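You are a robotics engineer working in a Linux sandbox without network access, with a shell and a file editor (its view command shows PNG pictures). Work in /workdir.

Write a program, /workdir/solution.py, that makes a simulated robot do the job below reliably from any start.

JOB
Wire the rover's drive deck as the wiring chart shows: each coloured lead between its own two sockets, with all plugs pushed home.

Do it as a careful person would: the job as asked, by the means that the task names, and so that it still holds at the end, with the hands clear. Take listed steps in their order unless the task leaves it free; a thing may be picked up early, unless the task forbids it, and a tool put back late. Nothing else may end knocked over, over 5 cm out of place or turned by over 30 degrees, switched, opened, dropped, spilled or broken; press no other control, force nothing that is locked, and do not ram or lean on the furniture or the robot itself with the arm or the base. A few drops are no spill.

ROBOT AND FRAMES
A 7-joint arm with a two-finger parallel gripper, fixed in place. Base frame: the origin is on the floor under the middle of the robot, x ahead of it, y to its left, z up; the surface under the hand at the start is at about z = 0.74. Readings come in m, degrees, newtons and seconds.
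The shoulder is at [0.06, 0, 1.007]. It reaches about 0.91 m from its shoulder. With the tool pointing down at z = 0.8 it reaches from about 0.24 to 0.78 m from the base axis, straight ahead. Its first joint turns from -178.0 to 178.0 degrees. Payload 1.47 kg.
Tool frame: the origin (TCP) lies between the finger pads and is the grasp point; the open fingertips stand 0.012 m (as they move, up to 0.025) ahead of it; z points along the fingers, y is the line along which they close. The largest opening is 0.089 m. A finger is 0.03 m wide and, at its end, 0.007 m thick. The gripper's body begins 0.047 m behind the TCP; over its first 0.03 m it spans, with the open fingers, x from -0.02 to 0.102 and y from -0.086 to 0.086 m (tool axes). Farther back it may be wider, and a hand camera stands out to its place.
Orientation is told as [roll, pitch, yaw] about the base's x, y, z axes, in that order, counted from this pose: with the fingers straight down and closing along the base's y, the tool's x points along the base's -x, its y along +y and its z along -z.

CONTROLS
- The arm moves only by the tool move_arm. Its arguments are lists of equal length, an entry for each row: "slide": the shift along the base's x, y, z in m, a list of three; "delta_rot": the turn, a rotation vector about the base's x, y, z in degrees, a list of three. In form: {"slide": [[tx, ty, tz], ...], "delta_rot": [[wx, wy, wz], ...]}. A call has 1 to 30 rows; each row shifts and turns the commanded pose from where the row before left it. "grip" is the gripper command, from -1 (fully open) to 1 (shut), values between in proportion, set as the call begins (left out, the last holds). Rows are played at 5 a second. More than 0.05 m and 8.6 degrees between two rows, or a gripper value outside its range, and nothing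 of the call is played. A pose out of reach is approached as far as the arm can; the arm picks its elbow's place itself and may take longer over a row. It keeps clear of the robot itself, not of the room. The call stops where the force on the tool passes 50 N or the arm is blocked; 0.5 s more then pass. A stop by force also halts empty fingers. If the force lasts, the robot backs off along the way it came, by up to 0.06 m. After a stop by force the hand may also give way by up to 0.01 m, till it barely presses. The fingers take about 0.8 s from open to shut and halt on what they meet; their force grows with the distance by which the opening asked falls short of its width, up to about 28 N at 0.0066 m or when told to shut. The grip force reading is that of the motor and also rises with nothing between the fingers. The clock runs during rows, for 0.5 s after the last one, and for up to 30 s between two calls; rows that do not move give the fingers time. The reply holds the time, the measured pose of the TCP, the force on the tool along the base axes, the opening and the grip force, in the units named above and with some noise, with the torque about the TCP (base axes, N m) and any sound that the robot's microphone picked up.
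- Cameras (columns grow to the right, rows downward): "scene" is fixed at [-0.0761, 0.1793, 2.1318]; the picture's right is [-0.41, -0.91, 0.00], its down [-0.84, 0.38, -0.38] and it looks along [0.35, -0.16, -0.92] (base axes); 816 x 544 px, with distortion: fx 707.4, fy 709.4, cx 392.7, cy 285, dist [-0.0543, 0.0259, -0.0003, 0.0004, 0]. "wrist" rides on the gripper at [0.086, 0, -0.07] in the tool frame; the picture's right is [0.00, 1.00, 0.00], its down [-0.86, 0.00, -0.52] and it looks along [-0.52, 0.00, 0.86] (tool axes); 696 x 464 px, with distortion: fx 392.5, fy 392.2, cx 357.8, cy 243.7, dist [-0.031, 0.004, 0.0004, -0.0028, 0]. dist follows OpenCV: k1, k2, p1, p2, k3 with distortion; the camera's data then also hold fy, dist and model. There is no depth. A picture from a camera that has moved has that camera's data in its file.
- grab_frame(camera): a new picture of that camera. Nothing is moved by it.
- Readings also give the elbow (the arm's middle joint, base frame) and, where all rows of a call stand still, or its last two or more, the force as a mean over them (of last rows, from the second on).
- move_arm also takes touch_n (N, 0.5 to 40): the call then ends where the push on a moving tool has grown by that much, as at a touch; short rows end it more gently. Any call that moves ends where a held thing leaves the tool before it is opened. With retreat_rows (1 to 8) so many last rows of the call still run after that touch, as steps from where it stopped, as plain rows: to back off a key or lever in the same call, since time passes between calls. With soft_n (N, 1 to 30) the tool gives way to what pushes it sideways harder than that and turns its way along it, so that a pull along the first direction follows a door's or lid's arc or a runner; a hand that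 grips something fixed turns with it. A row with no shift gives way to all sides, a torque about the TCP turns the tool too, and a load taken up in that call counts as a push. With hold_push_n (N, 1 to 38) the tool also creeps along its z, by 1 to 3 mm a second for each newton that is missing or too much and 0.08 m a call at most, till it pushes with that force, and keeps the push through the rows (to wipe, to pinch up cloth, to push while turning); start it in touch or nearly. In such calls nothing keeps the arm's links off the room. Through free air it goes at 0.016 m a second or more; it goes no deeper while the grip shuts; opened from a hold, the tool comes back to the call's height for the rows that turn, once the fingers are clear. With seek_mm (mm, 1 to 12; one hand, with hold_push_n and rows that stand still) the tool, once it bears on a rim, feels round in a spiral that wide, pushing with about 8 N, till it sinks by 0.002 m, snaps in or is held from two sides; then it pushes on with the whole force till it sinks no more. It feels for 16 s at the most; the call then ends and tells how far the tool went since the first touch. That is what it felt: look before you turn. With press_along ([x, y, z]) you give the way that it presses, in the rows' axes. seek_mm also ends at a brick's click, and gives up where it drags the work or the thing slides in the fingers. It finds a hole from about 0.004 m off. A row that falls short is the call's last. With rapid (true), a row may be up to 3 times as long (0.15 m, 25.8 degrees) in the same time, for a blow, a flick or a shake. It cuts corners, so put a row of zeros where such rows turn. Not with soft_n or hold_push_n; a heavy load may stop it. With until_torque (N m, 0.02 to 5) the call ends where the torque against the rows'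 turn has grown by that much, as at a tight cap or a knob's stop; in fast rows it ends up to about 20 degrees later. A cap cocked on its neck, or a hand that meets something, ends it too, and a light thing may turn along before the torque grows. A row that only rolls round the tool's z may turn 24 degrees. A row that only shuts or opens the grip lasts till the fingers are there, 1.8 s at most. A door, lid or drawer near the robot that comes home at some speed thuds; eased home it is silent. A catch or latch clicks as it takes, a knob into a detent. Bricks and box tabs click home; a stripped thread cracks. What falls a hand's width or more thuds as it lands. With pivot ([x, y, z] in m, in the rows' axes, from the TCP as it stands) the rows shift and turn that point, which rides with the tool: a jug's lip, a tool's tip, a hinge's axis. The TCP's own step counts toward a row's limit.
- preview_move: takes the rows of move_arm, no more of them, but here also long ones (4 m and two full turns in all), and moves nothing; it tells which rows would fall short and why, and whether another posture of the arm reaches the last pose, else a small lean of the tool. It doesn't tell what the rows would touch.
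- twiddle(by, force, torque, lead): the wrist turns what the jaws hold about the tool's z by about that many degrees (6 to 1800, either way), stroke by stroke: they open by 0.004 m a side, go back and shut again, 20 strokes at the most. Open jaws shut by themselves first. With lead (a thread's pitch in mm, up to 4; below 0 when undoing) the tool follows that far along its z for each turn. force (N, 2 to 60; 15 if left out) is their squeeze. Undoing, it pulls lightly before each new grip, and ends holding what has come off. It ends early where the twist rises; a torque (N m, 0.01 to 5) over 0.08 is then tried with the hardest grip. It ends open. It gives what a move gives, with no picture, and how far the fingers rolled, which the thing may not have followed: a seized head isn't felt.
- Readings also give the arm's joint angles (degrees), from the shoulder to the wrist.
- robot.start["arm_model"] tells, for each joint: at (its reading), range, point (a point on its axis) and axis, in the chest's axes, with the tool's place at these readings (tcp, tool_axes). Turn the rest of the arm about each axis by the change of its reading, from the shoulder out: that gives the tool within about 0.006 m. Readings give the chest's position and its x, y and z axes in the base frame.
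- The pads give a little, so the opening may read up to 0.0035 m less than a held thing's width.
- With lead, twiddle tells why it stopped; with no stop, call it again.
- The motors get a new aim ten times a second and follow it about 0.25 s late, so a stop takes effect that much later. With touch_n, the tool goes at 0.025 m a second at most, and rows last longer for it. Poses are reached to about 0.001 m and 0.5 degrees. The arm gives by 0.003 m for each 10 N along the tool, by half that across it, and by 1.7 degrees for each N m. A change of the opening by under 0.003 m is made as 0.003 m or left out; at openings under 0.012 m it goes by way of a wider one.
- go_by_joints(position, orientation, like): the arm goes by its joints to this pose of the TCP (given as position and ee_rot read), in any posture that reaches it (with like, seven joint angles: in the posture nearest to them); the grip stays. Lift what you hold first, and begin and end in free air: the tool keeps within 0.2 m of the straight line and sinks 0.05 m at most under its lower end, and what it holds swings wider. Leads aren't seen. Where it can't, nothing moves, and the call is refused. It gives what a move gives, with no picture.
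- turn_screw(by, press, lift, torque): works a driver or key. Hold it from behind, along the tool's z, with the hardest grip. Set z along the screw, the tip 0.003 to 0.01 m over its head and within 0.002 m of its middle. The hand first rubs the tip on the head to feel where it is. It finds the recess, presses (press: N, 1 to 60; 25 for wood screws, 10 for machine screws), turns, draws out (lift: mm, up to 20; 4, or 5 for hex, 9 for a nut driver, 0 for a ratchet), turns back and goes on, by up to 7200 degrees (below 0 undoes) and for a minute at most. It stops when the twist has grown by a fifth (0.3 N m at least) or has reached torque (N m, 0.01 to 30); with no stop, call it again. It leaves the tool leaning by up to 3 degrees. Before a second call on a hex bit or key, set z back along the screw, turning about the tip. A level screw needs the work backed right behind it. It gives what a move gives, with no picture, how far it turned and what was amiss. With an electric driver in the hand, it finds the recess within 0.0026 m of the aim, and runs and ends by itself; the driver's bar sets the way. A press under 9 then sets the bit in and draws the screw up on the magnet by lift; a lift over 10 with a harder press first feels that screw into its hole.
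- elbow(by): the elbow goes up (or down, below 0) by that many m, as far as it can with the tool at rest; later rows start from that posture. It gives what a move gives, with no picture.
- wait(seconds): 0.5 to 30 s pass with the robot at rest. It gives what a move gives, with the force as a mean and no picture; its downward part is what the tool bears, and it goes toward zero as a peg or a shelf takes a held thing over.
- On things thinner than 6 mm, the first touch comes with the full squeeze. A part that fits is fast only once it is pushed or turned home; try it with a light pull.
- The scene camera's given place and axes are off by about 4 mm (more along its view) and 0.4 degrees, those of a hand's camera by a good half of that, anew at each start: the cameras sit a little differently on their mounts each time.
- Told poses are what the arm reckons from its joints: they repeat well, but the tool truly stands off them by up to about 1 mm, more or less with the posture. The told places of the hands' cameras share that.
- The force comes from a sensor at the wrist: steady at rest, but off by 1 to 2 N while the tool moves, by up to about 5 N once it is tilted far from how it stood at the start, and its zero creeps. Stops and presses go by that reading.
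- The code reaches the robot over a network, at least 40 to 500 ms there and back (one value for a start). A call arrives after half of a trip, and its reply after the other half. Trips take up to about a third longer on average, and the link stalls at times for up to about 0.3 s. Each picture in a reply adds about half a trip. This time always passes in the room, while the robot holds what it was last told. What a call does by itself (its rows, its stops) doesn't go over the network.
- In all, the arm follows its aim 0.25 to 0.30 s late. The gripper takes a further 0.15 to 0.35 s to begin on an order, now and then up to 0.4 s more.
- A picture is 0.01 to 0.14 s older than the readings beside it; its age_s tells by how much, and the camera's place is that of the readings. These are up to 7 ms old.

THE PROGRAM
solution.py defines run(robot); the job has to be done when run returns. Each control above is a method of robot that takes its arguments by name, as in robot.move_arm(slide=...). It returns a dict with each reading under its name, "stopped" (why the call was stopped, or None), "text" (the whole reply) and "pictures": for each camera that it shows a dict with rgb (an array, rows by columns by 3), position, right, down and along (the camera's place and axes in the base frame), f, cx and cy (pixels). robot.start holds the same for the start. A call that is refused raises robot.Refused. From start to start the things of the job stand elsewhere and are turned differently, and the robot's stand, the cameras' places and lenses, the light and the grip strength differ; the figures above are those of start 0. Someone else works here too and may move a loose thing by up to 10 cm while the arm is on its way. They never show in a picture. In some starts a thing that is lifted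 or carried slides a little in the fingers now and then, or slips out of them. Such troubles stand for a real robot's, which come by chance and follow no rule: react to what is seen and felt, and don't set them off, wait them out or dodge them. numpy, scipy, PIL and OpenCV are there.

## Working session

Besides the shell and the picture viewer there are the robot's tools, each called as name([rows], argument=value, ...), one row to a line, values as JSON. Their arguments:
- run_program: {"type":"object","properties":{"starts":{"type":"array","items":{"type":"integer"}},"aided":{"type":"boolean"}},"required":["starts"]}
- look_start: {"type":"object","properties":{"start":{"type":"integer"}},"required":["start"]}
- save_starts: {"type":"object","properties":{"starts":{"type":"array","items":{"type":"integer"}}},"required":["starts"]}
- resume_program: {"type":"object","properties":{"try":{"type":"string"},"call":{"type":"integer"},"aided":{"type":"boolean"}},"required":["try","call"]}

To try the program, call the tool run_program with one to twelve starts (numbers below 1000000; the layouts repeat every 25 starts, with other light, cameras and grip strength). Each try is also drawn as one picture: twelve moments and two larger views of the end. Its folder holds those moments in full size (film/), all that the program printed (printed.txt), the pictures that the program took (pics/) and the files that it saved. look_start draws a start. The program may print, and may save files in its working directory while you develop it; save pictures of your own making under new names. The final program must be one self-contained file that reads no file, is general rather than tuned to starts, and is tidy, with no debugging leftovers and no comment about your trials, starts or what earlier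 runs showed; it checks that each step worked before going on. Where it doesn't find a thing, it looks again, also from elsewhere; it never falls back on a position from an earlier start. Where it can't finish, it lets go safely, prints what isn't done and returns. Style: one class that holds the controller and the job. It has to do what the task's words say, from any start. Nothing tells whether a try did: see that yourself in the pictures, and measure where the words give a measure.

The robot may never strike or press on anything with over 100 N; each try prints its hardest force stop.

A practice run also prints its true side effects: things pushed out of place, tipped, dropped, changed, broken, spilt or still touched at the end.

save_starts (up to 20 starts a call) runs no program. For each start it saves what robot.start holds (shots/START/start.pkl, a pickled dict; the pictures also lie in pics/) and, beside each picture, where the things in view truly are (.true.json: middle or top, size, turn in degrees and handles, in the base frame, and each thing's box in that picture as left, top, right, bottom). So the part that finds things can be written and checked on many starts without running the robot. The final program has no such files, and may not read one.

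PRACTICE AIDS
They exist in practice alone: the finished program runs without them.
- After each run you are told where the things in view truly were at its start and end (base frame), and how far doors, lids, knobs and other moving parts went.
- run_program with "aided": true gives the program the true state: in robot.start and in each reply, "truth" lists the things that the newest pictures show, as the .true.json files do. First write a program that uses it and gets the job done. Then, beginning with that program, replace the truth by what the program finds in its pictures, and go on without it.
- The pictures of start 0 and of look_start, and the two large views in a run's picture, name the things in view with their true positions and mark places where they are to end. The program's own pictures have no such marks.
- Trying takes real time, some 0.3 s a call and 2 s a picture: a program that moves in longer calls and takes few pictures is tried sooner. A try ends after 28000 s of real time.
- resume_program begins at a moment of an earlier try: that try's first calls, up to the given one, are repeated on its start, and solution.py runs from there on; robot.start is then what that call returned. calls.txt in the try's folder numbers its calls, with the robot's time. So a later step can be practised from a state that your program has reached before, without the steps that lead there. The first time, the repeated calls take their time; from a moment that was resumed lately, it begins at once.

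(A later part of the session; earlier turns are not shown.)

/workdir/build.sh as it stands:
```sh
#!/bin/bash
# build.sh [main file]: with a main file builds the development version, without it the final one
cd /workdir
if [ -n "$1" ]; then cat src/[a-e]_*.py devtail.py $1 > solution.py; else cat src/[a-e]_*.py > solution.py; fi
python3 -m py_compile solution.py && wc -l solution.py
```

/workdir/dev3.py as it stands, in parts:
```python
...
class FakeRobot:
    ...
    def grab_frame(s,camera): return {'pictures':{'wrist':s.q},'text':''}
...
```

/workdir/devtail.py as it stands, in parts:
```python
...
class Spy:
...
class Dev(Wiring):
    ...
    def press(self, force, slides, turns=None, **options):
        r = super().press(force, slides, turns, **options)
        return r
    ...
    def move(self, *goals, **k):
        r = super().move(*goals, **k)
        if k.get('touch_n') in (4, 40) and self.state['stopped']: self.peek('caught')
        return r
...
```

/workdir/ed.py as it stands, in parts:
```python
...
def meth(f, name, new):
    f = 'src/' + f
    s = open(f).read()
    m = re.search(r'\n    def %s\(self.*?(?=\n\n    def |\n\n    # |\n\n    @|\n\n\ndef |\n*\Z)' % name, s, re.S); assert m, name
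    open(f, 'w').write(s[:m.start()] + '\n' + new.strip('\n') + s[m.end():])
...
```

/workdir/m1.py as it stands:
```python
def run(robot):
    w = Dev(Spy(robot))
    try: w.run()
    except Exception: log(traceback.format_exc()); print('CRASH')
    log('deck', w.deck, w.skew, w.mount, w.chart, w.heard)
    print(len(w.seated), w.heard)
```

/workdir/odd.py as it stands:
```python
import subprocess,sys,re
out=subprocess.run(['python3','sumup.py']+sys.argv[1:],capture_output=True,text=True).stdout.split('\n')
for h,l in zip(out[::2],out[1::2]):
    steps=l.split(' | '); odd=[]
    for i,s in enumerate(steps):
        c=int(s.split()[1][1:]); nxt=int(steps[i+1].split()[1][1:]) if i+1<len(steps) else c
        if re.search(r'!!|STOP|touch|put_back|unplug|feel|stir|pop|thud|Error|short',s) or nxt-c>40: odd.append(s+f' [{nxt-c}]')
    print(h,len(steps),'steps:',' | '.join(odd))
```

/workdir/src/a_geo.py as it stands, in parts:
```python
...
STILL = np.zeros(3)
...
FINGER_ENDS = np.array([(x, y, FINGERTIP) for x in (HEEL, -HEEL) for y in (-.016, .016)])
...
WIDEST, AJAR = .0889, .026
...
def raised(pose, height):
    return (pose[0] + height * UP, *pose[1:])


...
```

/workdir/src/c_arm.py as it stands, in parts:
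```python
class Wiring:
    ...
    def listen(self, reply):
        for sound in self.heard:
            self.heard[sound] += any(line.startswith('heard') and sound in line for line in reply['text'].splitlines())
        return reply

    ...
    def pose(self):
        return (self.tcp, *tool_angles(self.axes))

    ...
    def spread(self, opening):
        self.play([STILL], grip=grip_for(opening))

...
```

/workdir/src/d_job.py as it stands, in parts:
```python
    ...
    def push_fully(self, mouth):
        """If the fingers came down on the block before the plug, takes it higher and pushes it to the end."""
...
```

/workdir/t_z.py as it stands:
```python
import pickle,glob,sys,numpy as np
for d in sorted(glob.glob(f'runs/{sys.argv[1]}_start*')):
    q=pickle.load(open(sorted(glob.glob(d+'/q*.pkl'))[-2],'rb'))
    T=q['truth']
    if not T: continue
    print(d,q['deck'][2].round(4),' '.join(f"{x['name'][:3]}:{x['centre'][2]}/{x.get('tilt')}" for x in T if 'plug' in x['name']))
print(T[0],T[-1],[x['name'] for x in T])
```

```bash
cd /workdir && cat > m_deep.py <<'EOF'
def run(robot):
    w = Dev(Spy(robot))
    def truth(what):
        r = w.listen(robot.grab_frame(camera='wrist'))
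        T = [x for x in r['truth'] if x['name'] == 'white plug']
        print(what, w.tcp.round(4), np.round(w.pose[1:], 1), w.force, w.state['opening'], [(x['centre'], x.get('tilt')) for x in T][:1], w.heard, [l for l in r['text'].split('\n') if 'heard' in l])
    w.press(28, [STILL] * 3, seek_mm=6, soft_n=1); print('seek', w.tcp, w.heard, w.state['stopped'])
    w.press(35, [STILL] * 7, soft_n=1); truth('35')
    w.press(30, [STILL] * 7, soft_n=1); truth('pushed 30')
    w.press(30, [STILL] * 7, soft_n=1); truth('pushed 30')
    w.press(2, [STILL] * 4, soft_n=1); truth('eased')
    w.spread(AJAR); truth('open')
    w.move(raised(w.pose, .035), step=.02); truth('up')
EOF
./build.sh m_deep.py; python3 t_z.py 031 | head -12 | cut -c1-260
```

```text
1531 solution.py
runs/031_start76 0.7721 red:0.786/0 red:0.786/0 yel:0.786/0 yel:0.787/2 blu:0.787/2 blu:0.786/0 whi:0.786/0 whi:0.786/0 gre:0.786/1 gre:0.786/0
runs/031_start79 0.7725 red:0.786/1 red:0.787/3 yel:0.786/0 yel:0.786/0 blu:0.786/1 blu:0.787/1 whi:0.787/2 whi:0.786/1 gre:0.786/1 gre:0.787/3
runs/031_start81 0.7727 red:0.787/1 red:0.786/0 yel:0.786/0 yel:0.786/1 blu:0.786/0 blu:0.786/2 whi:0.786/1 whi:0.786/0 gre:0.786/1 gre:0.786/0
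runs/031_start83 0.7723 red:0.787/2 red:0.786/1 yel:0.786/1 yel:0.787/2 blu:0.787/2 blu:0.786/1 whi:0.787/3 whi:0.786/0 gre:0.786/1 gre:0.786/1
runs/031_start84 0.7724 red:0.787/2 red:0.786/1 yel:0.787/2 yel:0.786/1 blu:0.786/1 blu:0.786/1 whi:0.786/1 whi:0.787/2 gre:0.786/1 gre:0.786/0
runs/031_start87 0.7724 red:0.787/1 red:0.786/1 yel:0.786/0 yel:0.787/3 blu:0.786/0 blu:0.786/1 whi:0.786/0 whi:0.786/0 gre:0.786/0 gre:0.786/1
runs/031_start88 0.7721 red:0.787/3 red:0.786/1 yel:0.787/4 yel:0.787/1 blu:0.787/2 blu:0.786/0 whi:0.786/0 whi:0.786/1 gre:0.786/0 gre:0.786/1
runs/031_start92 0.7725 red:0.786/1 red:0.787/2 yel:0.786/0 yel:0.786/0 blu:0.786/0 blu:0.786/0 whi:0.788/2 whi:0.787/1 gre:0.786/0 gre:0.786/1
runs/031_start93 0.7723 red:0.786/0 red:0.786/0 yel:0.786/1 yel:0.786/0 blu:0.786/0 blu:0.786/0 whi:0.786/0 whi:0.786/1 gre:0.786/0 gre:0.786/0
runs/031_start95 0.7724 red:0.787/2 red:0.786/1 yel:0.786/0 yel:0.786/0 blu:0.786/0 blu:0.786/0 whi:0.786/1 whi:0.786/0 gre:0.786/1 gre:0.787/0
runs/031_start97 0.7721 red:0.786/0 red:0.786/0 yel:0.786/1 yel:0.786/0 blu:0.786/1 blu:0.786/0 whi:0.786/2 whi:0.787/0 gre:0.786/1 gre:0.787/1
runs/031_start98 0.7721 red:0.786/0 red:0.786/0 yel:0.787/1 yel:0.786/0 blu:0.787/2 blu:0.787/2 whi:0.786/1 whi:0.786/1 gre:0.787/2 gre:0.786/1
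```

resume_program(try="032_start111", call=428, aided=true)

```text
start 111: the program ran to its end; ended at 708 s after 13 calls; force stops 0; side effects: none; picture: runs/036_start111/film.png
truly, at the start (base frame, m): red lead middle [0.46, 0.33, 0.744]; red plug middle [0.323, 0.327, 0.748], turned -89.0 degrees; red plug middle [0.597, 0.334, 0.748], turned -89.0 degrees; yellow lead middle [0.505, -0.389, 0.744]; yellow plug middle [0.37, -0.413, 0.748], turned -80.0 degrees; yellow plug middle [0.64, -0.366, 0.748], turned -80.0 degrees; blue lead middle [0.417, 0.376, 0.744]; blue plug middle [0.281, 0.364, 0.748], turned -85.0 degrees; blue plug middle [0.553, 0.388, 0.748], turned -85.0 degrees; white lead middle [0.482, 0.219, 0.744]; white plug middle [0.346, 0.203, 0.748], turned -84.0 degrees; white plug middle [0.618, 0.236, 0.748], turned -83.0 degrees; green lead middle [0.358, -0.26, 0.744]; green plug middle [0.223, -0.243, 0.748], turned -97.0 degrees; green plug middle [0.494, -0.276, 0.748], turned -97.0 degrees; orange lead middle [0.372, 0.19, 0.746]
truly, at the end (base frame, m): red lead middle [0.46, 0.097, 0.795]; red plug middle [0.415, 0.014, 0.786], turned -10.0 degrees; red plug middle [0.537, 0.198, 0.751], turned -40.0 degrees; yellow lead middle [0.445, -0.023, 0.85]; yellow plug middle [0.415, -0.033, 0.787], turned -4.0 degrees; yellow plug middle [0.483, -0.062, 0.786], turned -113.0 degrees; blue lead middle [0.366, -0.146, 0.844]; blue plug middle [0.307, -0.172, 0.786], turned -139.0 degrees; blue plug middle [0.415, -0.08, 0.786], turned -28.0 degrees; white lead middle [0.441, -0.167, 0.856]; white plug middle [0.483, -0.172, 0.786], turned 38.0 degrees; white plug middle [0.415, -0.127, 0.786], turned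 -35.0 degrees; green lead middle [0.431, 0.045, 0.855]; green plug middle [0.483, 0.048, 0.786], turned 112.0 degrees; green plug middle [0.375, 0.014, 0.786], turned 153.0 degrees; orange lead middle [0.334, 0.008, 0.858]
seek [ 0.4936 -0.1843  0.8123] {'snap': 0, 'pop': 0} None
35 [ 0.4952 -0.1872  0.8054] [-51.5 -29. ] [-1.1 -1.4 32.7] 0.0159 [([0.483, -0.172, 0.786], 0)] {'snap': 1, 'pop': 0} []
pushed 30 [ 0.4953 -0.1873  0.8053] [-51.4 -29.2] [-2.2  0.3 30.5] 0.0159 [([0.483, -0.172, 0.786], 0)] {'snap': 1, 'pop': 0} []
pushed 30 [ 0.4952 -0.1873  0.8053] [-51.4 -29.2] [ 0.2  0.  29.9] 0.0159 [([0.483, -0.172, 0.786], 0)] {'snap': 1, 'pop': 0} []
eased [ 0.4948 -0.1868  0.8057] [-51.5 -28.1] [ 0.7 -0.9  4.5] 0.0159 [([0.483, -0.172, 0.786], 1)] {'snap': 1, 'pop': 0} []
open [ 0.4948 -0.1868  0.8057] [-51.4 -28.2] [-0.4 -0.4  0.1] 0.026 [([0.483, -0.172, 0.786], 1)] {'snap': 1, 'pop': 0} []
up [ 0.4937 -0.1855  0.8385] [-51.4 -27.9] [-0.4  0.3  0. ] 0.026 [([0.483, -0.172, 0.786], 1)] {'snap': 1, 'pop': 0} []
```

```bash
cd /workdir && cat > t_pat.py <<'EOF'
import sys
L=[l.split() for l in open(f'runs/{sys.argv[1]}/calls.txt') if l[0].isdigit()]
t0=0; line=''
for n,t,_,name,*rest in L:
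    d=float(t)-t0; t0=float(t)
    if name=='go_by_joints': print(line); line=f'{n}@{t}: J'
    elif name=='grab_frame': line+=' PIC'
    elif name=='preview_move': line+=' p'
    else: line+=f' {"w" if name=="wait" else ""}{d:.1f}'
    if rest: line+=str(rest)
print(line)
EOF
python3 t_pat.py 032_start107; cat runs/032_start107/printed.txt; grep -h "STOP\|passed 50\|force on the tool" runs/03[01]*/log.txt runs/02[45]*/log.txt | cut -c1-260 | head
```

```text
1@3.8: J PIC 2.1 PIC 3.1 PIC 3.3 PIC 4.2 PIC 4.3 PIC 3.3 PIC 2.4
16@31.4: J PIC
18@35.6: J PIC
20@40.0: J PIC p p p 4.3 PIC p 1.9 PIC p 1.6 2.2 1.7 1.3 p 6.9 2.9 PIC 1.5 1.7 5.6 1.6 1.5 1.5 2.2
46@86.2: J PIC p p p 4.4 PIC p 1.9 PIC p 2.3 2.3 1.7 1.2 p 6.9 3.1 PIC 1.5 1.7 6.9 2.3 2.3 1.9 2.3 2.3 1.4 1.7 1.8 5.0 1.3 1.7 4.2 1.6 1.9 1.3 1.6 2.3 1.6 2.0 1.4 2.1
89@173.1: J PIC p p p 5.3 PIC p 1.9 PIC p 1.7 2.3 1.7 1.3 2.6
105@199.7: J p 6.9 1.0 PIC 2.4 1.6 6.6 1.6 1.5 1.6 2.1
117@229.3: J PIC p p p 4.3 PIC p 2.1 PIC p 1.5 2.2 1.5 1.3 p 7.2 4.3 PIC 1.6 1.7 10.3 1.7 1.5 1.3 1.5 2.3 1.7 1.9 1.5 2.1
148@292.4: J PIC p p p 4.1 PIC p 1.9 PIC p 1.4 2.3 1.5 1.4 2.5
164@313.2: J p 7.1 1.5 PIC 1.5 1.6 8.8 1.7 1.5 1.5 2.1
176@343.9: J PIC
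178@349.1: J PIC p 5.4 PIC p 2.8 PIC p 2.3 2.3 1.7 1.3 p 7.5 4.3 PIC 1.6 1.7 5.8 1.7 1.5 1.5 2.1
202@399.4: J PIC p p p 5.7 PIC p 2.7 PIC p 2.2 2.3 1.5 1.4 p 7.1 3.5 PIC 1.4 1.7 6.4 1.7 1.5 1.3 1.4 2.3 1.7 1.9 1.5 2.1
233@458.2: J PIC p p p 4.5 PIC p 2.1 PIC p 2.2 2.4 1.6 1.6 p 7.0 2.9 PIC 1.5 1.6 2.3 1.9 2.3 1.5 1.9 17.1 2.0 2.3 1.7 1.9 1.5 2.1
266@532.7: J PIC p 2.9 PIC p 1.9 PIC p 1.4 2.3 1.5 1.3 p 4.2 PIC 1.5 1.6 9.5 1.7 1.5 1.4 6.0 1.7
290@582.0: J PIC p 2.7 PIC p 1.9 PIC p 1.5 2.3 1.5 1.2 p 5.7 PIC 1.5 1.7 5.3 1.7 1.5 1.5 6.0 1.6
314@627.0: J PIC p 3.1 PIC p 2.5 PIC p 1.5 2.4 1.4 1.3 p 3.9 PIC 1.5 1.7 4.7 1.7 1.5 1.3 1.7 2.3 1.7 1.9 1.4 6.1 1.7
343@680.9: J PIC p 2.5 PIC p 1.8 PIC p 1.6 2.2 1.5 1.3 p 4.1 PIC 1.5 1.7 6.3 1.7 1.7 1.5 5.9 1.7
367@726.1: J PIC p 2.5 PIC p 1.7 PIC p 1.6 2.3 1.7 1.3 p 3.9 PIC 1.5 1.6 8.4 1.7 1.5 1.4 6.8 1.7
391@772.8: J PIC p 3.5 PIC p 2.0 PIC p 1.5 2.3 1.5 1.3 p 3.7 PIC 1.5 1.7 6.2 1.7 2.1 1.3 1.4 2.3 1.7 2.0 1.6 6.0 2.5
420@827.6: J PIC p 2.4 PIC p 1.7 PIC p 1.5 2.3 1.5 1.2 p 3.2 PIC 1.6 1.6 4.3 1.7 1.4 1.5 5.9 1.6
444@868.8: J PIC p 2.9 PIC p 1.8 PIC p 1.6 2.3 1.7 1.3 p 3.7 PIC 1.5 1.7 9.2 1.7 2.1 1.3 1.6 2.4 1.7 2.0 1.5 5.9 1.7
473@926.5: J PIC
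475@930.1: J PIC
477@933.3: J PIC
16 of 16 plugs are home.
  445 t708 mo2 touc=12 [0.3792 -0.0944 0.8161] [-89.5 -11.9] F [-0.1, 0.4, 0.7] M [-0.06, 0.0, 0.0] 0.03 0.0 J  stopped in row 2: the force on the tool changed by as much as was asked; the commanded pose now lies on the row's line, as far along as the tool got
  615 t1031 mo5 touc=4 [0.4443 -0.0843 0.9079] [0.1000 6.0] F [-0.1, 0.4, -0.6] M [-0.04, 0.12, 0.0] 0.026 0.2 J  stopped in row 4: the force on the tool changed by as much as was asked; the commanded pose now lies on the row's line, as far along as the tool g
  135 t221 mo3 touc=8 [0.4994 -0.3112 0.7704] [-3.0 59.9] F [-0.5, 0.0, 0.4] M [0.0, -0.09, -0.01] 0.0258 0.0 J  stopped in row 3: the force on the tool changed by as much as was asked; the commanded pose now lies on the row's line, as far along as the tool go
  416 t687 mo3 touc=8 [0.4719 -0.2104 0.7838] [-51.0 45.9] F [0.0, 0.9, 2.2] M [0.06, 0.09, -0.01] 0.0259 0.0 J  stopped in row 2: the force on the tool changed by as much as was asked; the commanded pose now lies on the row's line, as far along as the tool go
  326 t648 mo2 touc=4 [0.4568 -0.2774 0.7802] [-118.4 8.0] F [-0.4, 0.1, 0.6] M [0.03, 0.0, 0.02] 0.0 22.0 J  stopped in row 1: the force on the tool changed by as much as was asked; the commanded pose now lies on the row's line, as far along as the tool got
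  340 t667 mo2 touc=4 [0.4577 -0.2772 0.7803] [-119.2 8.2] F [-0.5, -0.1, -0.2] M [0.03, -0.08, 0.01] 0.0 22.4 J  stopped in row 1: the force on the tool changed by as much as was asked; the commanded pose now lies on the row's line, as far along as the tool g
  387 t643 mo3 touc=8 [0.4547 0.2935 0.7823] [135.4 55.7] F [0.7, -0.2, 1.3] M [-0.02, 0.08, 0.09] 0.026 0.0 J  stopped in row 2: the force on the tool changed by as much as was asked; the commanded pose now lies on the row's line, as far along as the tool got
  403 t672 mo3 touc=8 [0.4492 0.3005 0.7848] [135.4 40.1] F [1.1, 0.4, 1.4] M [-0.02, 0.11, 0.09] 0.0264 0.5 J  stopped in row 2: the force on the tool changed by as much as was asked; the commanded pose now lies on the row's line, as far along as the tool got
  418 t695 mo3 touc=8 [0.4473 0.3016 0.7731] [135.1 28.0] F [0.9, 0.2, -0.1] M [-0.01, 0.16, 0.06] 0.0264 0.1 J  stopped in row 3: the force on the tool changed by as much as was asked; the commanded pose now lies on the row's line, as far along as the tool go
  298 t538 mo2 touc=4 [0.5248 0.2643 0.7795] [70.6 7.9] F [0.7, -0.2, 1.1] M [0.01, 0.1, 0.01] 0.0 22.5 J  stopped in row 1: the force on the tool changed by as much as was asked; the commanded pose now lies on the row's line, as far along as the tool got
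```

View /workdir/runs/032_start107/film.png

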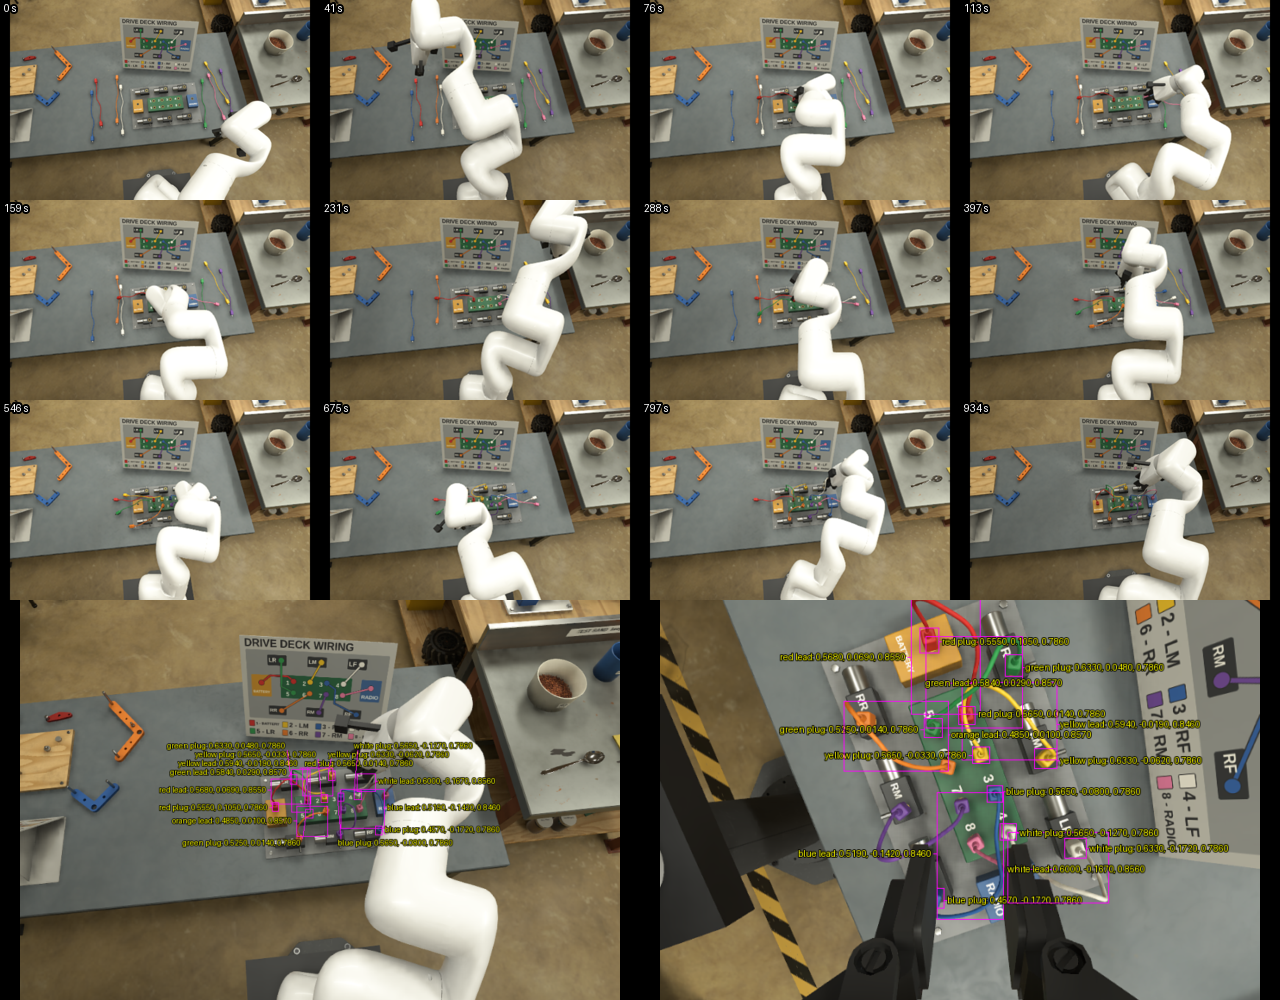

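```bash
cd /workdir && cp -r src old/src_032 && python3 - <<'EOF'
from ed import *
meth(D,'push_fully','''    def push_fully(self, mouth):
        """Pushes a plug on past its snap till it sinks no more; fingers that come down on the block take it higher."""
        for _ in range(3):
            height = self.tcp[2]
            self.press(32, [STILL] * 7, soft_n=1)
            sunk = height - self.tcp[2]
            self.press(2, [STILL] * 4, soft_n=1)
            if (self.tcp + FINGER_ENDS @ self.axes.T)[:, 2].min() < mouth[2] + .0015 and not regripped:
                pass
''')
EOF
cp old/src_032/d_job.py src/d_job.py; cat ed.py; grep -h -A12 "^push_fully" runs/031_start8[18]/log.txt | grep -v "^ *pic\|^wire_end\|^take" | cut -c1-170 | head -90
```

```text
import re
def sub(f, a, b):
    f = 'src/' + f if '/' not in f and not f.startswith('dev') else f
    s = open(f).read(); assert s.count(a) == 1, (f, a, s.count(a)); open(f, 'w').write(s.replace(a, b))
def meth(f, name, new):
    f = 'src/' + f
    s = open(f).read()
    m = re.search(r'\n    def %s\(self.*?(?=\n\n    def |\n\n    # |\n\n    @|\n\n\ndef |\n*\Z)' % name, s, re.S); assert m, name
    open(f, 'w').write(s[:m.start()] + '\n' + new.strip('\n') + s[m.end():])
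A, B, C, D, E = 'a_geo.py', 'b_see.py', 'c_arm.py', 'd_job.py', 'e_run.py'
push_fully [[0.5156 0.0149 0.7727]] call 42
  43 t80 mo4 hold=2 soft=1 [0.5115 -0.0039 0.8062] [-102.4 -30.1] F [-0.9, 0.5, 2.8] M [-0.02, 0.04, 0.04] 0.016 27.8 J  
  44 t81 mo1 grip=0.4151 [0.5121 -0.0033 0.8053] [-102.5 -29.7] F [0.2, 0.2, 0.5] M [-0.1, 0.06, 0.03] 0.0259 0.1 J  
  45 t82 mo3  [0.5121 -0.0039 0.8408] [-102.4 -29.9] F [0.7, 0.1, 0.5] M [-0.08, 0.11, 0.06] 0.0259 0.1 J  
  46 t84 mo6  [0.5117 -0.0040 1.0123] [-102.5 -15.0] F [0.1, 0.8, 0.4] M [-0.14, 0.02, 0.0] 0.0259 0.1 J  
  47 t86 go0  [0.5349 -0.3203 1.1692] [-89.8 17.8] F [0.4, 0.5, -0.2] M [-0.05, 0.04, 0.0] 0.0259 0.0 J [-14, 16, -17, 68, -11, 87, 59] 
 find_plugs -> [[[0.3435 -0.4028 0.7483 184.5 -0.0066 -0.0007] [0.6160 -0.3748 0.7483 4.7 0.0208 0.0024]] shot]
  52 t93 mo17 grip=0.4151 [0.3528 -0.2802 0.9074] [-175.5 42.2] F [0.1, 0.5, 0.3] M [-0.01, -0.01, 0.04] 0.0259 0.0 J [-10, 20, -22, 107, -17, 90, 147] 
   refit True [0.3436 -0.4026 0.7482 184.8 0.0022 -0.0033] 0.4s
--
push_fully [[0.4754 -0.1260 0.7727]] call 69
  70 t130 mo4 hold=2 soft=1 [0.4719 -0.1060 0.8042] [100.2 -34.6] F [-1.1, 0.1, 2.7] M [0.05, -0.02, 0.02] 0.016 27.8 J  
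  71 t132 mo1 grip=0.4151 [0.4720 -0.1058 0.8030] [100.2 -34.6] F [-0.3, 0.2, -0.1] M [0.01, -0.07, 0.07] 0.0259 0.1 J  
  72 t133 mo3  [0.4718 -0.1061 0.8386] [100.4 -34.6] F [0.0, 0.6, -0.1] M [-0.04, -0.01, 0.03] 0.0259 0.0 J  
  73 t135 mo6  [0.4721 -0.1052 1.0129] [100.5 -15.1] F [0.0, 0.4, 0.0] M [-0.04, -0.01, 0.02] 0.0259 0.1 J  
  74 t137 go0  [0.5349 0.2208 1.1700] [90.3 17.9] F [0.1, 0.2, 0.2] M [-0.06, 0.04, 0.02] 0.0259 0.1 J [3, 7, 16, 79, 15, 89, -71] 
 find_plugs -> [[[0.4184 0.1818 0.7502 184.2 -8.0 9.0] [0.6920 0.1808 0.7520 350.2 22.9 -9.2]] shot]
  79 t143 mo19 grip=0.4151 [0.7034 0.2997 0.9152] [-10.2 37.2] F [0.3, 0.4, 0.1] M [-0.06, 0.04, 0.02] 0.0259 0.0 J [42, 34, -16, 92, -31, 29, 64] 
   refit True [0.6921 0.1801 0.7482 353.6 0.0402 -0.0116] 1.5s err [0.1 1.2 0.2] yaw -2 true dip 0
--
push_fully [[0.5153 -0.1258 0.7726]] call 95
  96 t181 mo4 hold=2 soft=1 [0.5249 -0.1108 0.8032] [58.0 -33.3] F [-0.9, 0.7, 2.9] M [-0.03, -0.01, 0.04] 0.016 28.0 J  
  97 t182 mo1 grip=0.5051 [0.5252 -0.1109 0.8021] [57.9 -33.3] F [0.1, 0.8, 0.2] M [-0.03, -0.02, 0.04] 0.0221 0.0 J  
  98 t183 mo2  [0.5255 -0.1112 0.8079] [58.0 -33.3] F [-0.1, 0.5, -0.2] M [-0.02, -0.02, 0.05] 0.0221 0.0 J  
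  99 t185 mo1 grip=1.0000 [0.5250 -0.1111 0.8079] [58.0 -33.3] F [-0.9, 0.8, 0.4] M [0.04, 0.01, 0.03] 0.016 28.5 J  
  100 t187 mo7 hold=30 soft=1 [0.5253 -0.1107 0.8070] [57.7 -34.8] F [-0.8, -1.3, 29.9] M [-0.27, 0.28, 0.01] 0.016 28.2 J  
  101 t188 mo4 hold=2 soft=1 [0.5253 -0.1105 0.8070] [57.9 -35.1] F [1.3, 0.8, 4.8] M [0.06, -0.08, 0.09] 0.016 28.0 J  
  102 t190 mo1 grip=0.4151 [0.5253 -0.1105 0.8070] [58.0 -35.1] F [0.0, 0.4, 0.5] M [0.03, -0.03, 0.04] 0.0259 0.1 J  
  103 t192 mo3  [0.5220 -0.1114 0.8389] [58.0 -35.1] F [-0.1, 0.2, 0.1] M [0.04, -0.02, 0.02] 0.0259 0.0 J  
  104 t193 mo6  [0.5215 -0.1118 1.0131] [57.9 -15.0] F [0.6, 0.7, 0.3] M [-0.07, 0.07, 0.0] 0.0259 0.0 J  
  105 t197 go0  [0.5353 -0.3200 1.1700] [-90.2 18.0] F [0.0, 0.1, 0.4] M [0.03, -0.02, 0.02] 0.0259 0.1 J [-10, 16, -22, 68, -9, 88, 59] 
--
push_fully [[0.4754 0.0149 0.7726]] call 126
  127 t234 mo4 hold=2 soft=1 [0.4619 -0.0009 0.8045] [-132.3 -33.2] F [-0.6, 0.0, 3.1] M [0.01, 0.1, 0.09] 0.016 27.9 J  
  128 t236 mo1 grip=0.4151 [0.4617 -0.0010 0.8033] [-132.3 -33.2] F [0.3, 0.1, 0.7] M [-0.11, 0.08, 0.03] 0.0259 0.1 J  
  129 t237 mo3  [0.4621 -0.0009 0.8385] [-132.2 -32.9] F [-0.1, 0.6, 0.4] M [-0.13, 0.03, -0.01] 0.0259 0.0 J  
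  130 t239 mo6  [0.4617 -0.0014 1.0132] [-132.5 -15.1] F [-0.2, 0.3, 0.4] M [-0.08, -0.01, -0.02] 0.0259 0.0 J  
  131 t244 go0  [0.5357 0.2208 1.1694] [90.1 18.0] F [-0.6, 0.2, 0.0] M [-0.06, -0.07, -0.03] 0.0259 0.1 J [11, 7, 6, 78, 16, 89, -72] 
 find_plugs -> [[[0.7344 0.3061 0.7502 350.0 -9.7 5.3] [0.4660 0.3564 0.7482 170.1 0.0047 -0.0053]] shot]
  136 t250 mo17 grip=0.4151 [0.4598 0.2345 0.9098] [170.3 41.8] F [-0.2, 0.2, 0.2] M [0.0, -0.01, 0.0] 0.0259 0.1 J [6, 33, 18, 86, 12, 98, -148] 
   refit True [0.4661 0.3560 0.7482 170.2 -0.0207 -0.0081] 0.3s err [1.1 0.9 0.2] yaw 1 true dip 0
--
push_fully [[0.5154 -0.0792 0.7728]] call 157
  158 t286 mo4 hold=2 soft=1 [0.5000 -0.0674 0.8036] [140.3 -30.8] F [2.1, 0.0, 6.6] M [-0.23, -0.16, 0.03] 0.016 28.1 J  
  159 t288 mo1 grip=0.4151 [0.5000 -0.0674 0.8036] [140.3 -30.8] F [0.6, 0.0, 0.2] M [0.02, 0.08, 0.02] 0.0259 0.0 J  
  160 t289 mo3  [0.4972 -0.0668 0.8333] [140.3 -29.8] F [0.2, -0.1, 0.5] M [0.06, 0.04, 0.04] 0.0259 0.1 J  
  161 t291 mo6  [0.4976 -0.0669 1.0128] [140.5 -15.1] F [0.0, 0.6, 0.2] M [-0.07, -0.01, 0.0] 0.0259 0.0 J  
  162 t294 go0  [0.5354 0.2201 1.1701] [90.0 18.2] F [0.1, 0.2, 0.3] M [-0.06, 0.03, 0.01] 0.0259 0.0 J [14, 7, 4, 79, 17, 89, -72] 
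  164 t299 go0  [0.5359 -0.3188 1.1696] [-90.1 18.0] F [0.0, 0.2, 0.4] M [0.02, -0.02, 0.01] 0.0259 0.0 J [-10, 16, -23, 68, -9, 87, 58] 
 find_plugs -> [[[0.3375 0.1853 0.7497 186.8 -8.3 1.5]] shot]
  167 t306 mo30 grip=0.4151 [0.3789 0.1826 0.9806] [131.5 19.5] F [0.3, 0.2, 0.8] M [-0.05, 0.03, 0.0] 0.0259 0.1 J [53, -18, -30, 131, 10, 71, -112] 
--
push_fully [[0.4754 -0.0319 0.7728]] call 185
  186 t346 mo4 hold=2 soft=1 [0.4911 -0.0435 0.8053] [-33.9 -33.3] F [-1.1, 0.9, 1.6] M [-0.03, 0.01, 0.0] 0.016 28.1 J  
  187 t348 mo1 grip=0.4151 [0.4920 -0.0441 0.8053] [-33.9 -33.3] F [0.4, 0.2, 1.0] M [-0.08, 0.01, 0.03] 0.0259 0.0 J  
  188 t349 mo3  [0.4917 -0.0438 0.8406] [-33.9 -33.3] F [-0.1, 0.4, 0.9] M [-0.09, -0.05, 0.01] 0.0259 0.0 J  
  189 t351 mo6  [0.4917 -0.0432 1.0126] [-34.0 -15.1] F [-0.1, -0.2, 0.4] M [0.02, -0.01, -0.01] 0.0259 0.1 J  
  190 t353 go0  [0.5359 -0.3191 1.1693] [-90.0 18.2] F [-0.2, 0.1, -0.2] M [0.01, -0.05, 0.03] 0.0259 0.1 J [-13, 16, -18, 68, -11, 88, 60] 
 find_plugs -> [[[0.6857 -0.3810 0.7483 9.9 -0.0118 0.0022] [0.4171 -0.4347 0.7483 189.9 0.0026 -0.0013]] shot]
  195 t360 mo19 grip=0.4151 [0.6457 -0.2660 0.9072] [10.1 41.8] F [0.0, 0.4, 0.2] M [-0.08, 0.02, 0.02] 0.0259 0.0 J [-43, 22, 17, 111, 54, 23, -86] 
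   refit True [0.6859 -0.3806 0.7482 9.9 -0.0063 0.0024] 0.3s err [-0.1  1.2  0.2] yaw -1 true dip 0
--
push_fully [[0.5154 -0.0320 0.7727]] call 211
  212 t396 mo4 hold=2 soft=1 [0.5135 -0.0520 0.8039] [-93.7 -32.0] F [0.2, 0.4, 0.9] M [-0.11, 0.06, 0.02] 0.016 28.0 J  
  213 t397 mo1 grip=0.4151 [0.5135 -0.0521 0.8040] [-93.7 -31.9] F [0.3, 0.3, 0.8] M [-0.15, 0.08, 0.03] 0.0259 0.0 J  
  214 t399 mo3  [0.5137 -0.0524 0.8389] [-93.7 -32.1] F [0.1, 0.3, 0.6] M [-0.12, 0.03, 0.01] 0.0259 0.1 J  
  215 t401 mo6  [0.5132 -0.0522 1.0129] [-93.7 -14.8] F [-0.4, 0.2, 0.5] M [-0.07, -0.05, -0.02] 0.0259 0.0 J  
  216 t402 go0  [0.5354 -0.3198 1.1692] [-90.2 17.7] F [-0.6, 0.1, 0.7] M [0.03, -0.1, 0.04] 0.0259 0.0 J [-14, 16, -17, 68, -11, 88, 59] 
 find_plugs -> [[[0.7499 -0.4220 0.7507 15.7 -11.7 -8.5] [0.4845 -0.4836 0.7482 194.6 0.0088 0.0053]] shot]
  221 t409 mo20 grip=0.4151 [0.6991 -0.3111 0.9078] [15.8 42.3] F [-0.1, -0.1, 0.6] M [-0.04, 0.06, 0.06] 0.0259 0.1 J [-50, 36, 23, 92, 37, 30, -78] 
   refit True [0.7506 -0.4219 0.7482 13.8 -0.0270 -0.0113] 0.3s
--
push_fully [[0.4756 -0.0791 0.7728]] call 241
  242 t449 mo4 hold=2 soft=1 [0.4736 -0.0643 0.8064] [94.5 -17.1] F [-1.5, -0.3, 2.5] M [0.08, -0.04, 0.03] 0.016 28.0 J  
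  243 t450 mo1 grip=0.4151 [0.4734 -0.0642 0.8054] [94.5 -17.1] F [-0.1, -0.5, 0.3] M [0.1, -0.02, 0.03] 0.0259 0.0 J  
  244 t452 mo3  [0.4740 -0.0641 0.8408] [94.5 -16.9] F [-0.4, -0.1, 0.4] M [0.04, -0.07, 0.03] 0.0259 0.1 J  
  245 t454 mo6  [0.4734 -0.0643 1.0124] [94.5 -14.8] F [-0.6, -0.2, 0.1] M [0.03, -0.1, 0.03] 0.0259 0.0 J  
  246 t458 go0  [0.5353 -0.3192 1.1699] [-90.0 17.9] F [-0.2, -0.3, 0.7] M [0.1, -0.03, 0.04] 0.0259 0.1 J [-17, 16, -14, 68, -12, 88, 60] 
 find_plugs -> [[[0.4067 -0.2840 0.7482 248.9 -0.0054 -0.0013]] shot]
  249 t461 mo9 grip=0.4151 [0.5243 -0.3134 0.9082] [-111.1 42.3] F [0.0, -0.2, 0.2] M [0.1, -0.03, 0.03] 0.0259 0.1 J  
   refit True [0.4086 -0.2843 0.7538 243.6 20.1 -5.0] 0.2s
--
push_fully [[0.4076 -0.0611 0.7728]] call 264
  265 t483 mo4 hold=2 soft=1 [0.3934 -0.0719 0.8065] [-143.7 -31.1] F [-0.1, 0.1, 0.5] M [0.0, 0.0, 0.05] 0.016 27.8 J  
  266 t485 mo1 grip=0.4151 [0.3924 -0.0714 0.8067] [-143.6 -31.1] F [0.0, -0.4, 0.4] M [-0.01, 0.02, 0.06] 0.0259 0.1 J  
  267 t486 mo3  [0.3930 -0.0719 0.8416] [-143.8 -31.2] F [-0.1, 0.0, 0.9] M [-0.09, 0.05, 0.03] 0.0259 0.0 J  
disentangle [] call 267
  268 t492 mo7 touc=4 [0.3362 -0.1131 0.9329] [-143.9 10.1] F [0.0, 0.2, 0.1] M [-0.02, 0.0, 0.0] 0.0259 0.1 J  
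  269 t493 mo4  [0.3367 -0.1128 1.0128] [-143.8 10.2] F [0.0, 0.1, 0.0] M [-0.01, 0.0, 0.0] 0.0259 0.1 J  
  270 t498 go0  [0.5353 0.2207 1.1701] [90.0 17.8] F [0.1, -0.3, 0.4] M [-0.02, 0.01, 0.01] 0.0259 0.0 J [7, 7, 11, 78, 16, 89, -71] 
```

```bash
cd /workdir && python3 - <<'EOF'
from ed import *
meth(D,'push_fully','''    def push_fully(self, mouth):
        """Pushes a plug on past its snap till it sinks no more; fingers that come down on the block take it higher."""
        for _ in range(3):
            if (self.tcp + FINGER_ENDS @ self.axes.T)[:, 2].min() < mouth[2] + .002:
                self.press(2, [STILL] * 4, soft_n=1)
                self.spread(self.state['opening'] + .006)
                self.move(raised(self.pose, .005))
                self.spread(0)
            height = self.tcp[2]
            self.press(32, [STILL] * 7, soft_n=1)
            if height - self.tcp[2] < .001:
                break
        self.press(2, [STILL] * 4, soft_n=1)
''')
EOF
./build.sh m1.py; awk 'length>120' src/*.py | wc -l; for s in 88 92 98 87; do python3 odd.py 031 | grep "start$s" | cut -c1-900; done
```

```text
1528 solution.py
0
== 031_start88 t 975 19 steps: pur c205 !!take:e was no room to take the plug(c223,p41) [18] | blu c331 >RF rock_home stir rock_home stir !!plug_in:plug did not go home(c377,p63) [46] | blu c377 >RF rock_home stir rock_home stir !!plug_in:plug did not go home(c410,p66) [33] | blu c410 put_back >RF snap [31]
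== 031_start92 t 882 17 steps: blu c323 >RF snap short(c347) [24] | gre c347 short(c348) short(c350) short(c352) >LR rock_home snap(c374) [32] | whi c379 touch(c416) !!take:fingers did not close on the plug(c419,p72) [40]
== 031_start98 t 948 20 steps: gre c350 touch(c387) !!take:fingers did not close on the plug(c390,p64) [40] | gre c390 touch(c403) !!take:fingers did not close on the plug(c406,p67) [16] | gre c406 touch(c418) !!take:fingers did not close on the plug(c421,p70) [15] | gre c421 unplug pop(c427) >5 snap(c437) [21]
== 031_start87 t 832 17 steps: red c18 !!take:plug is out of reach(c28,p13) [10] | gre c122 touch(c135) >5 snap [31]
```

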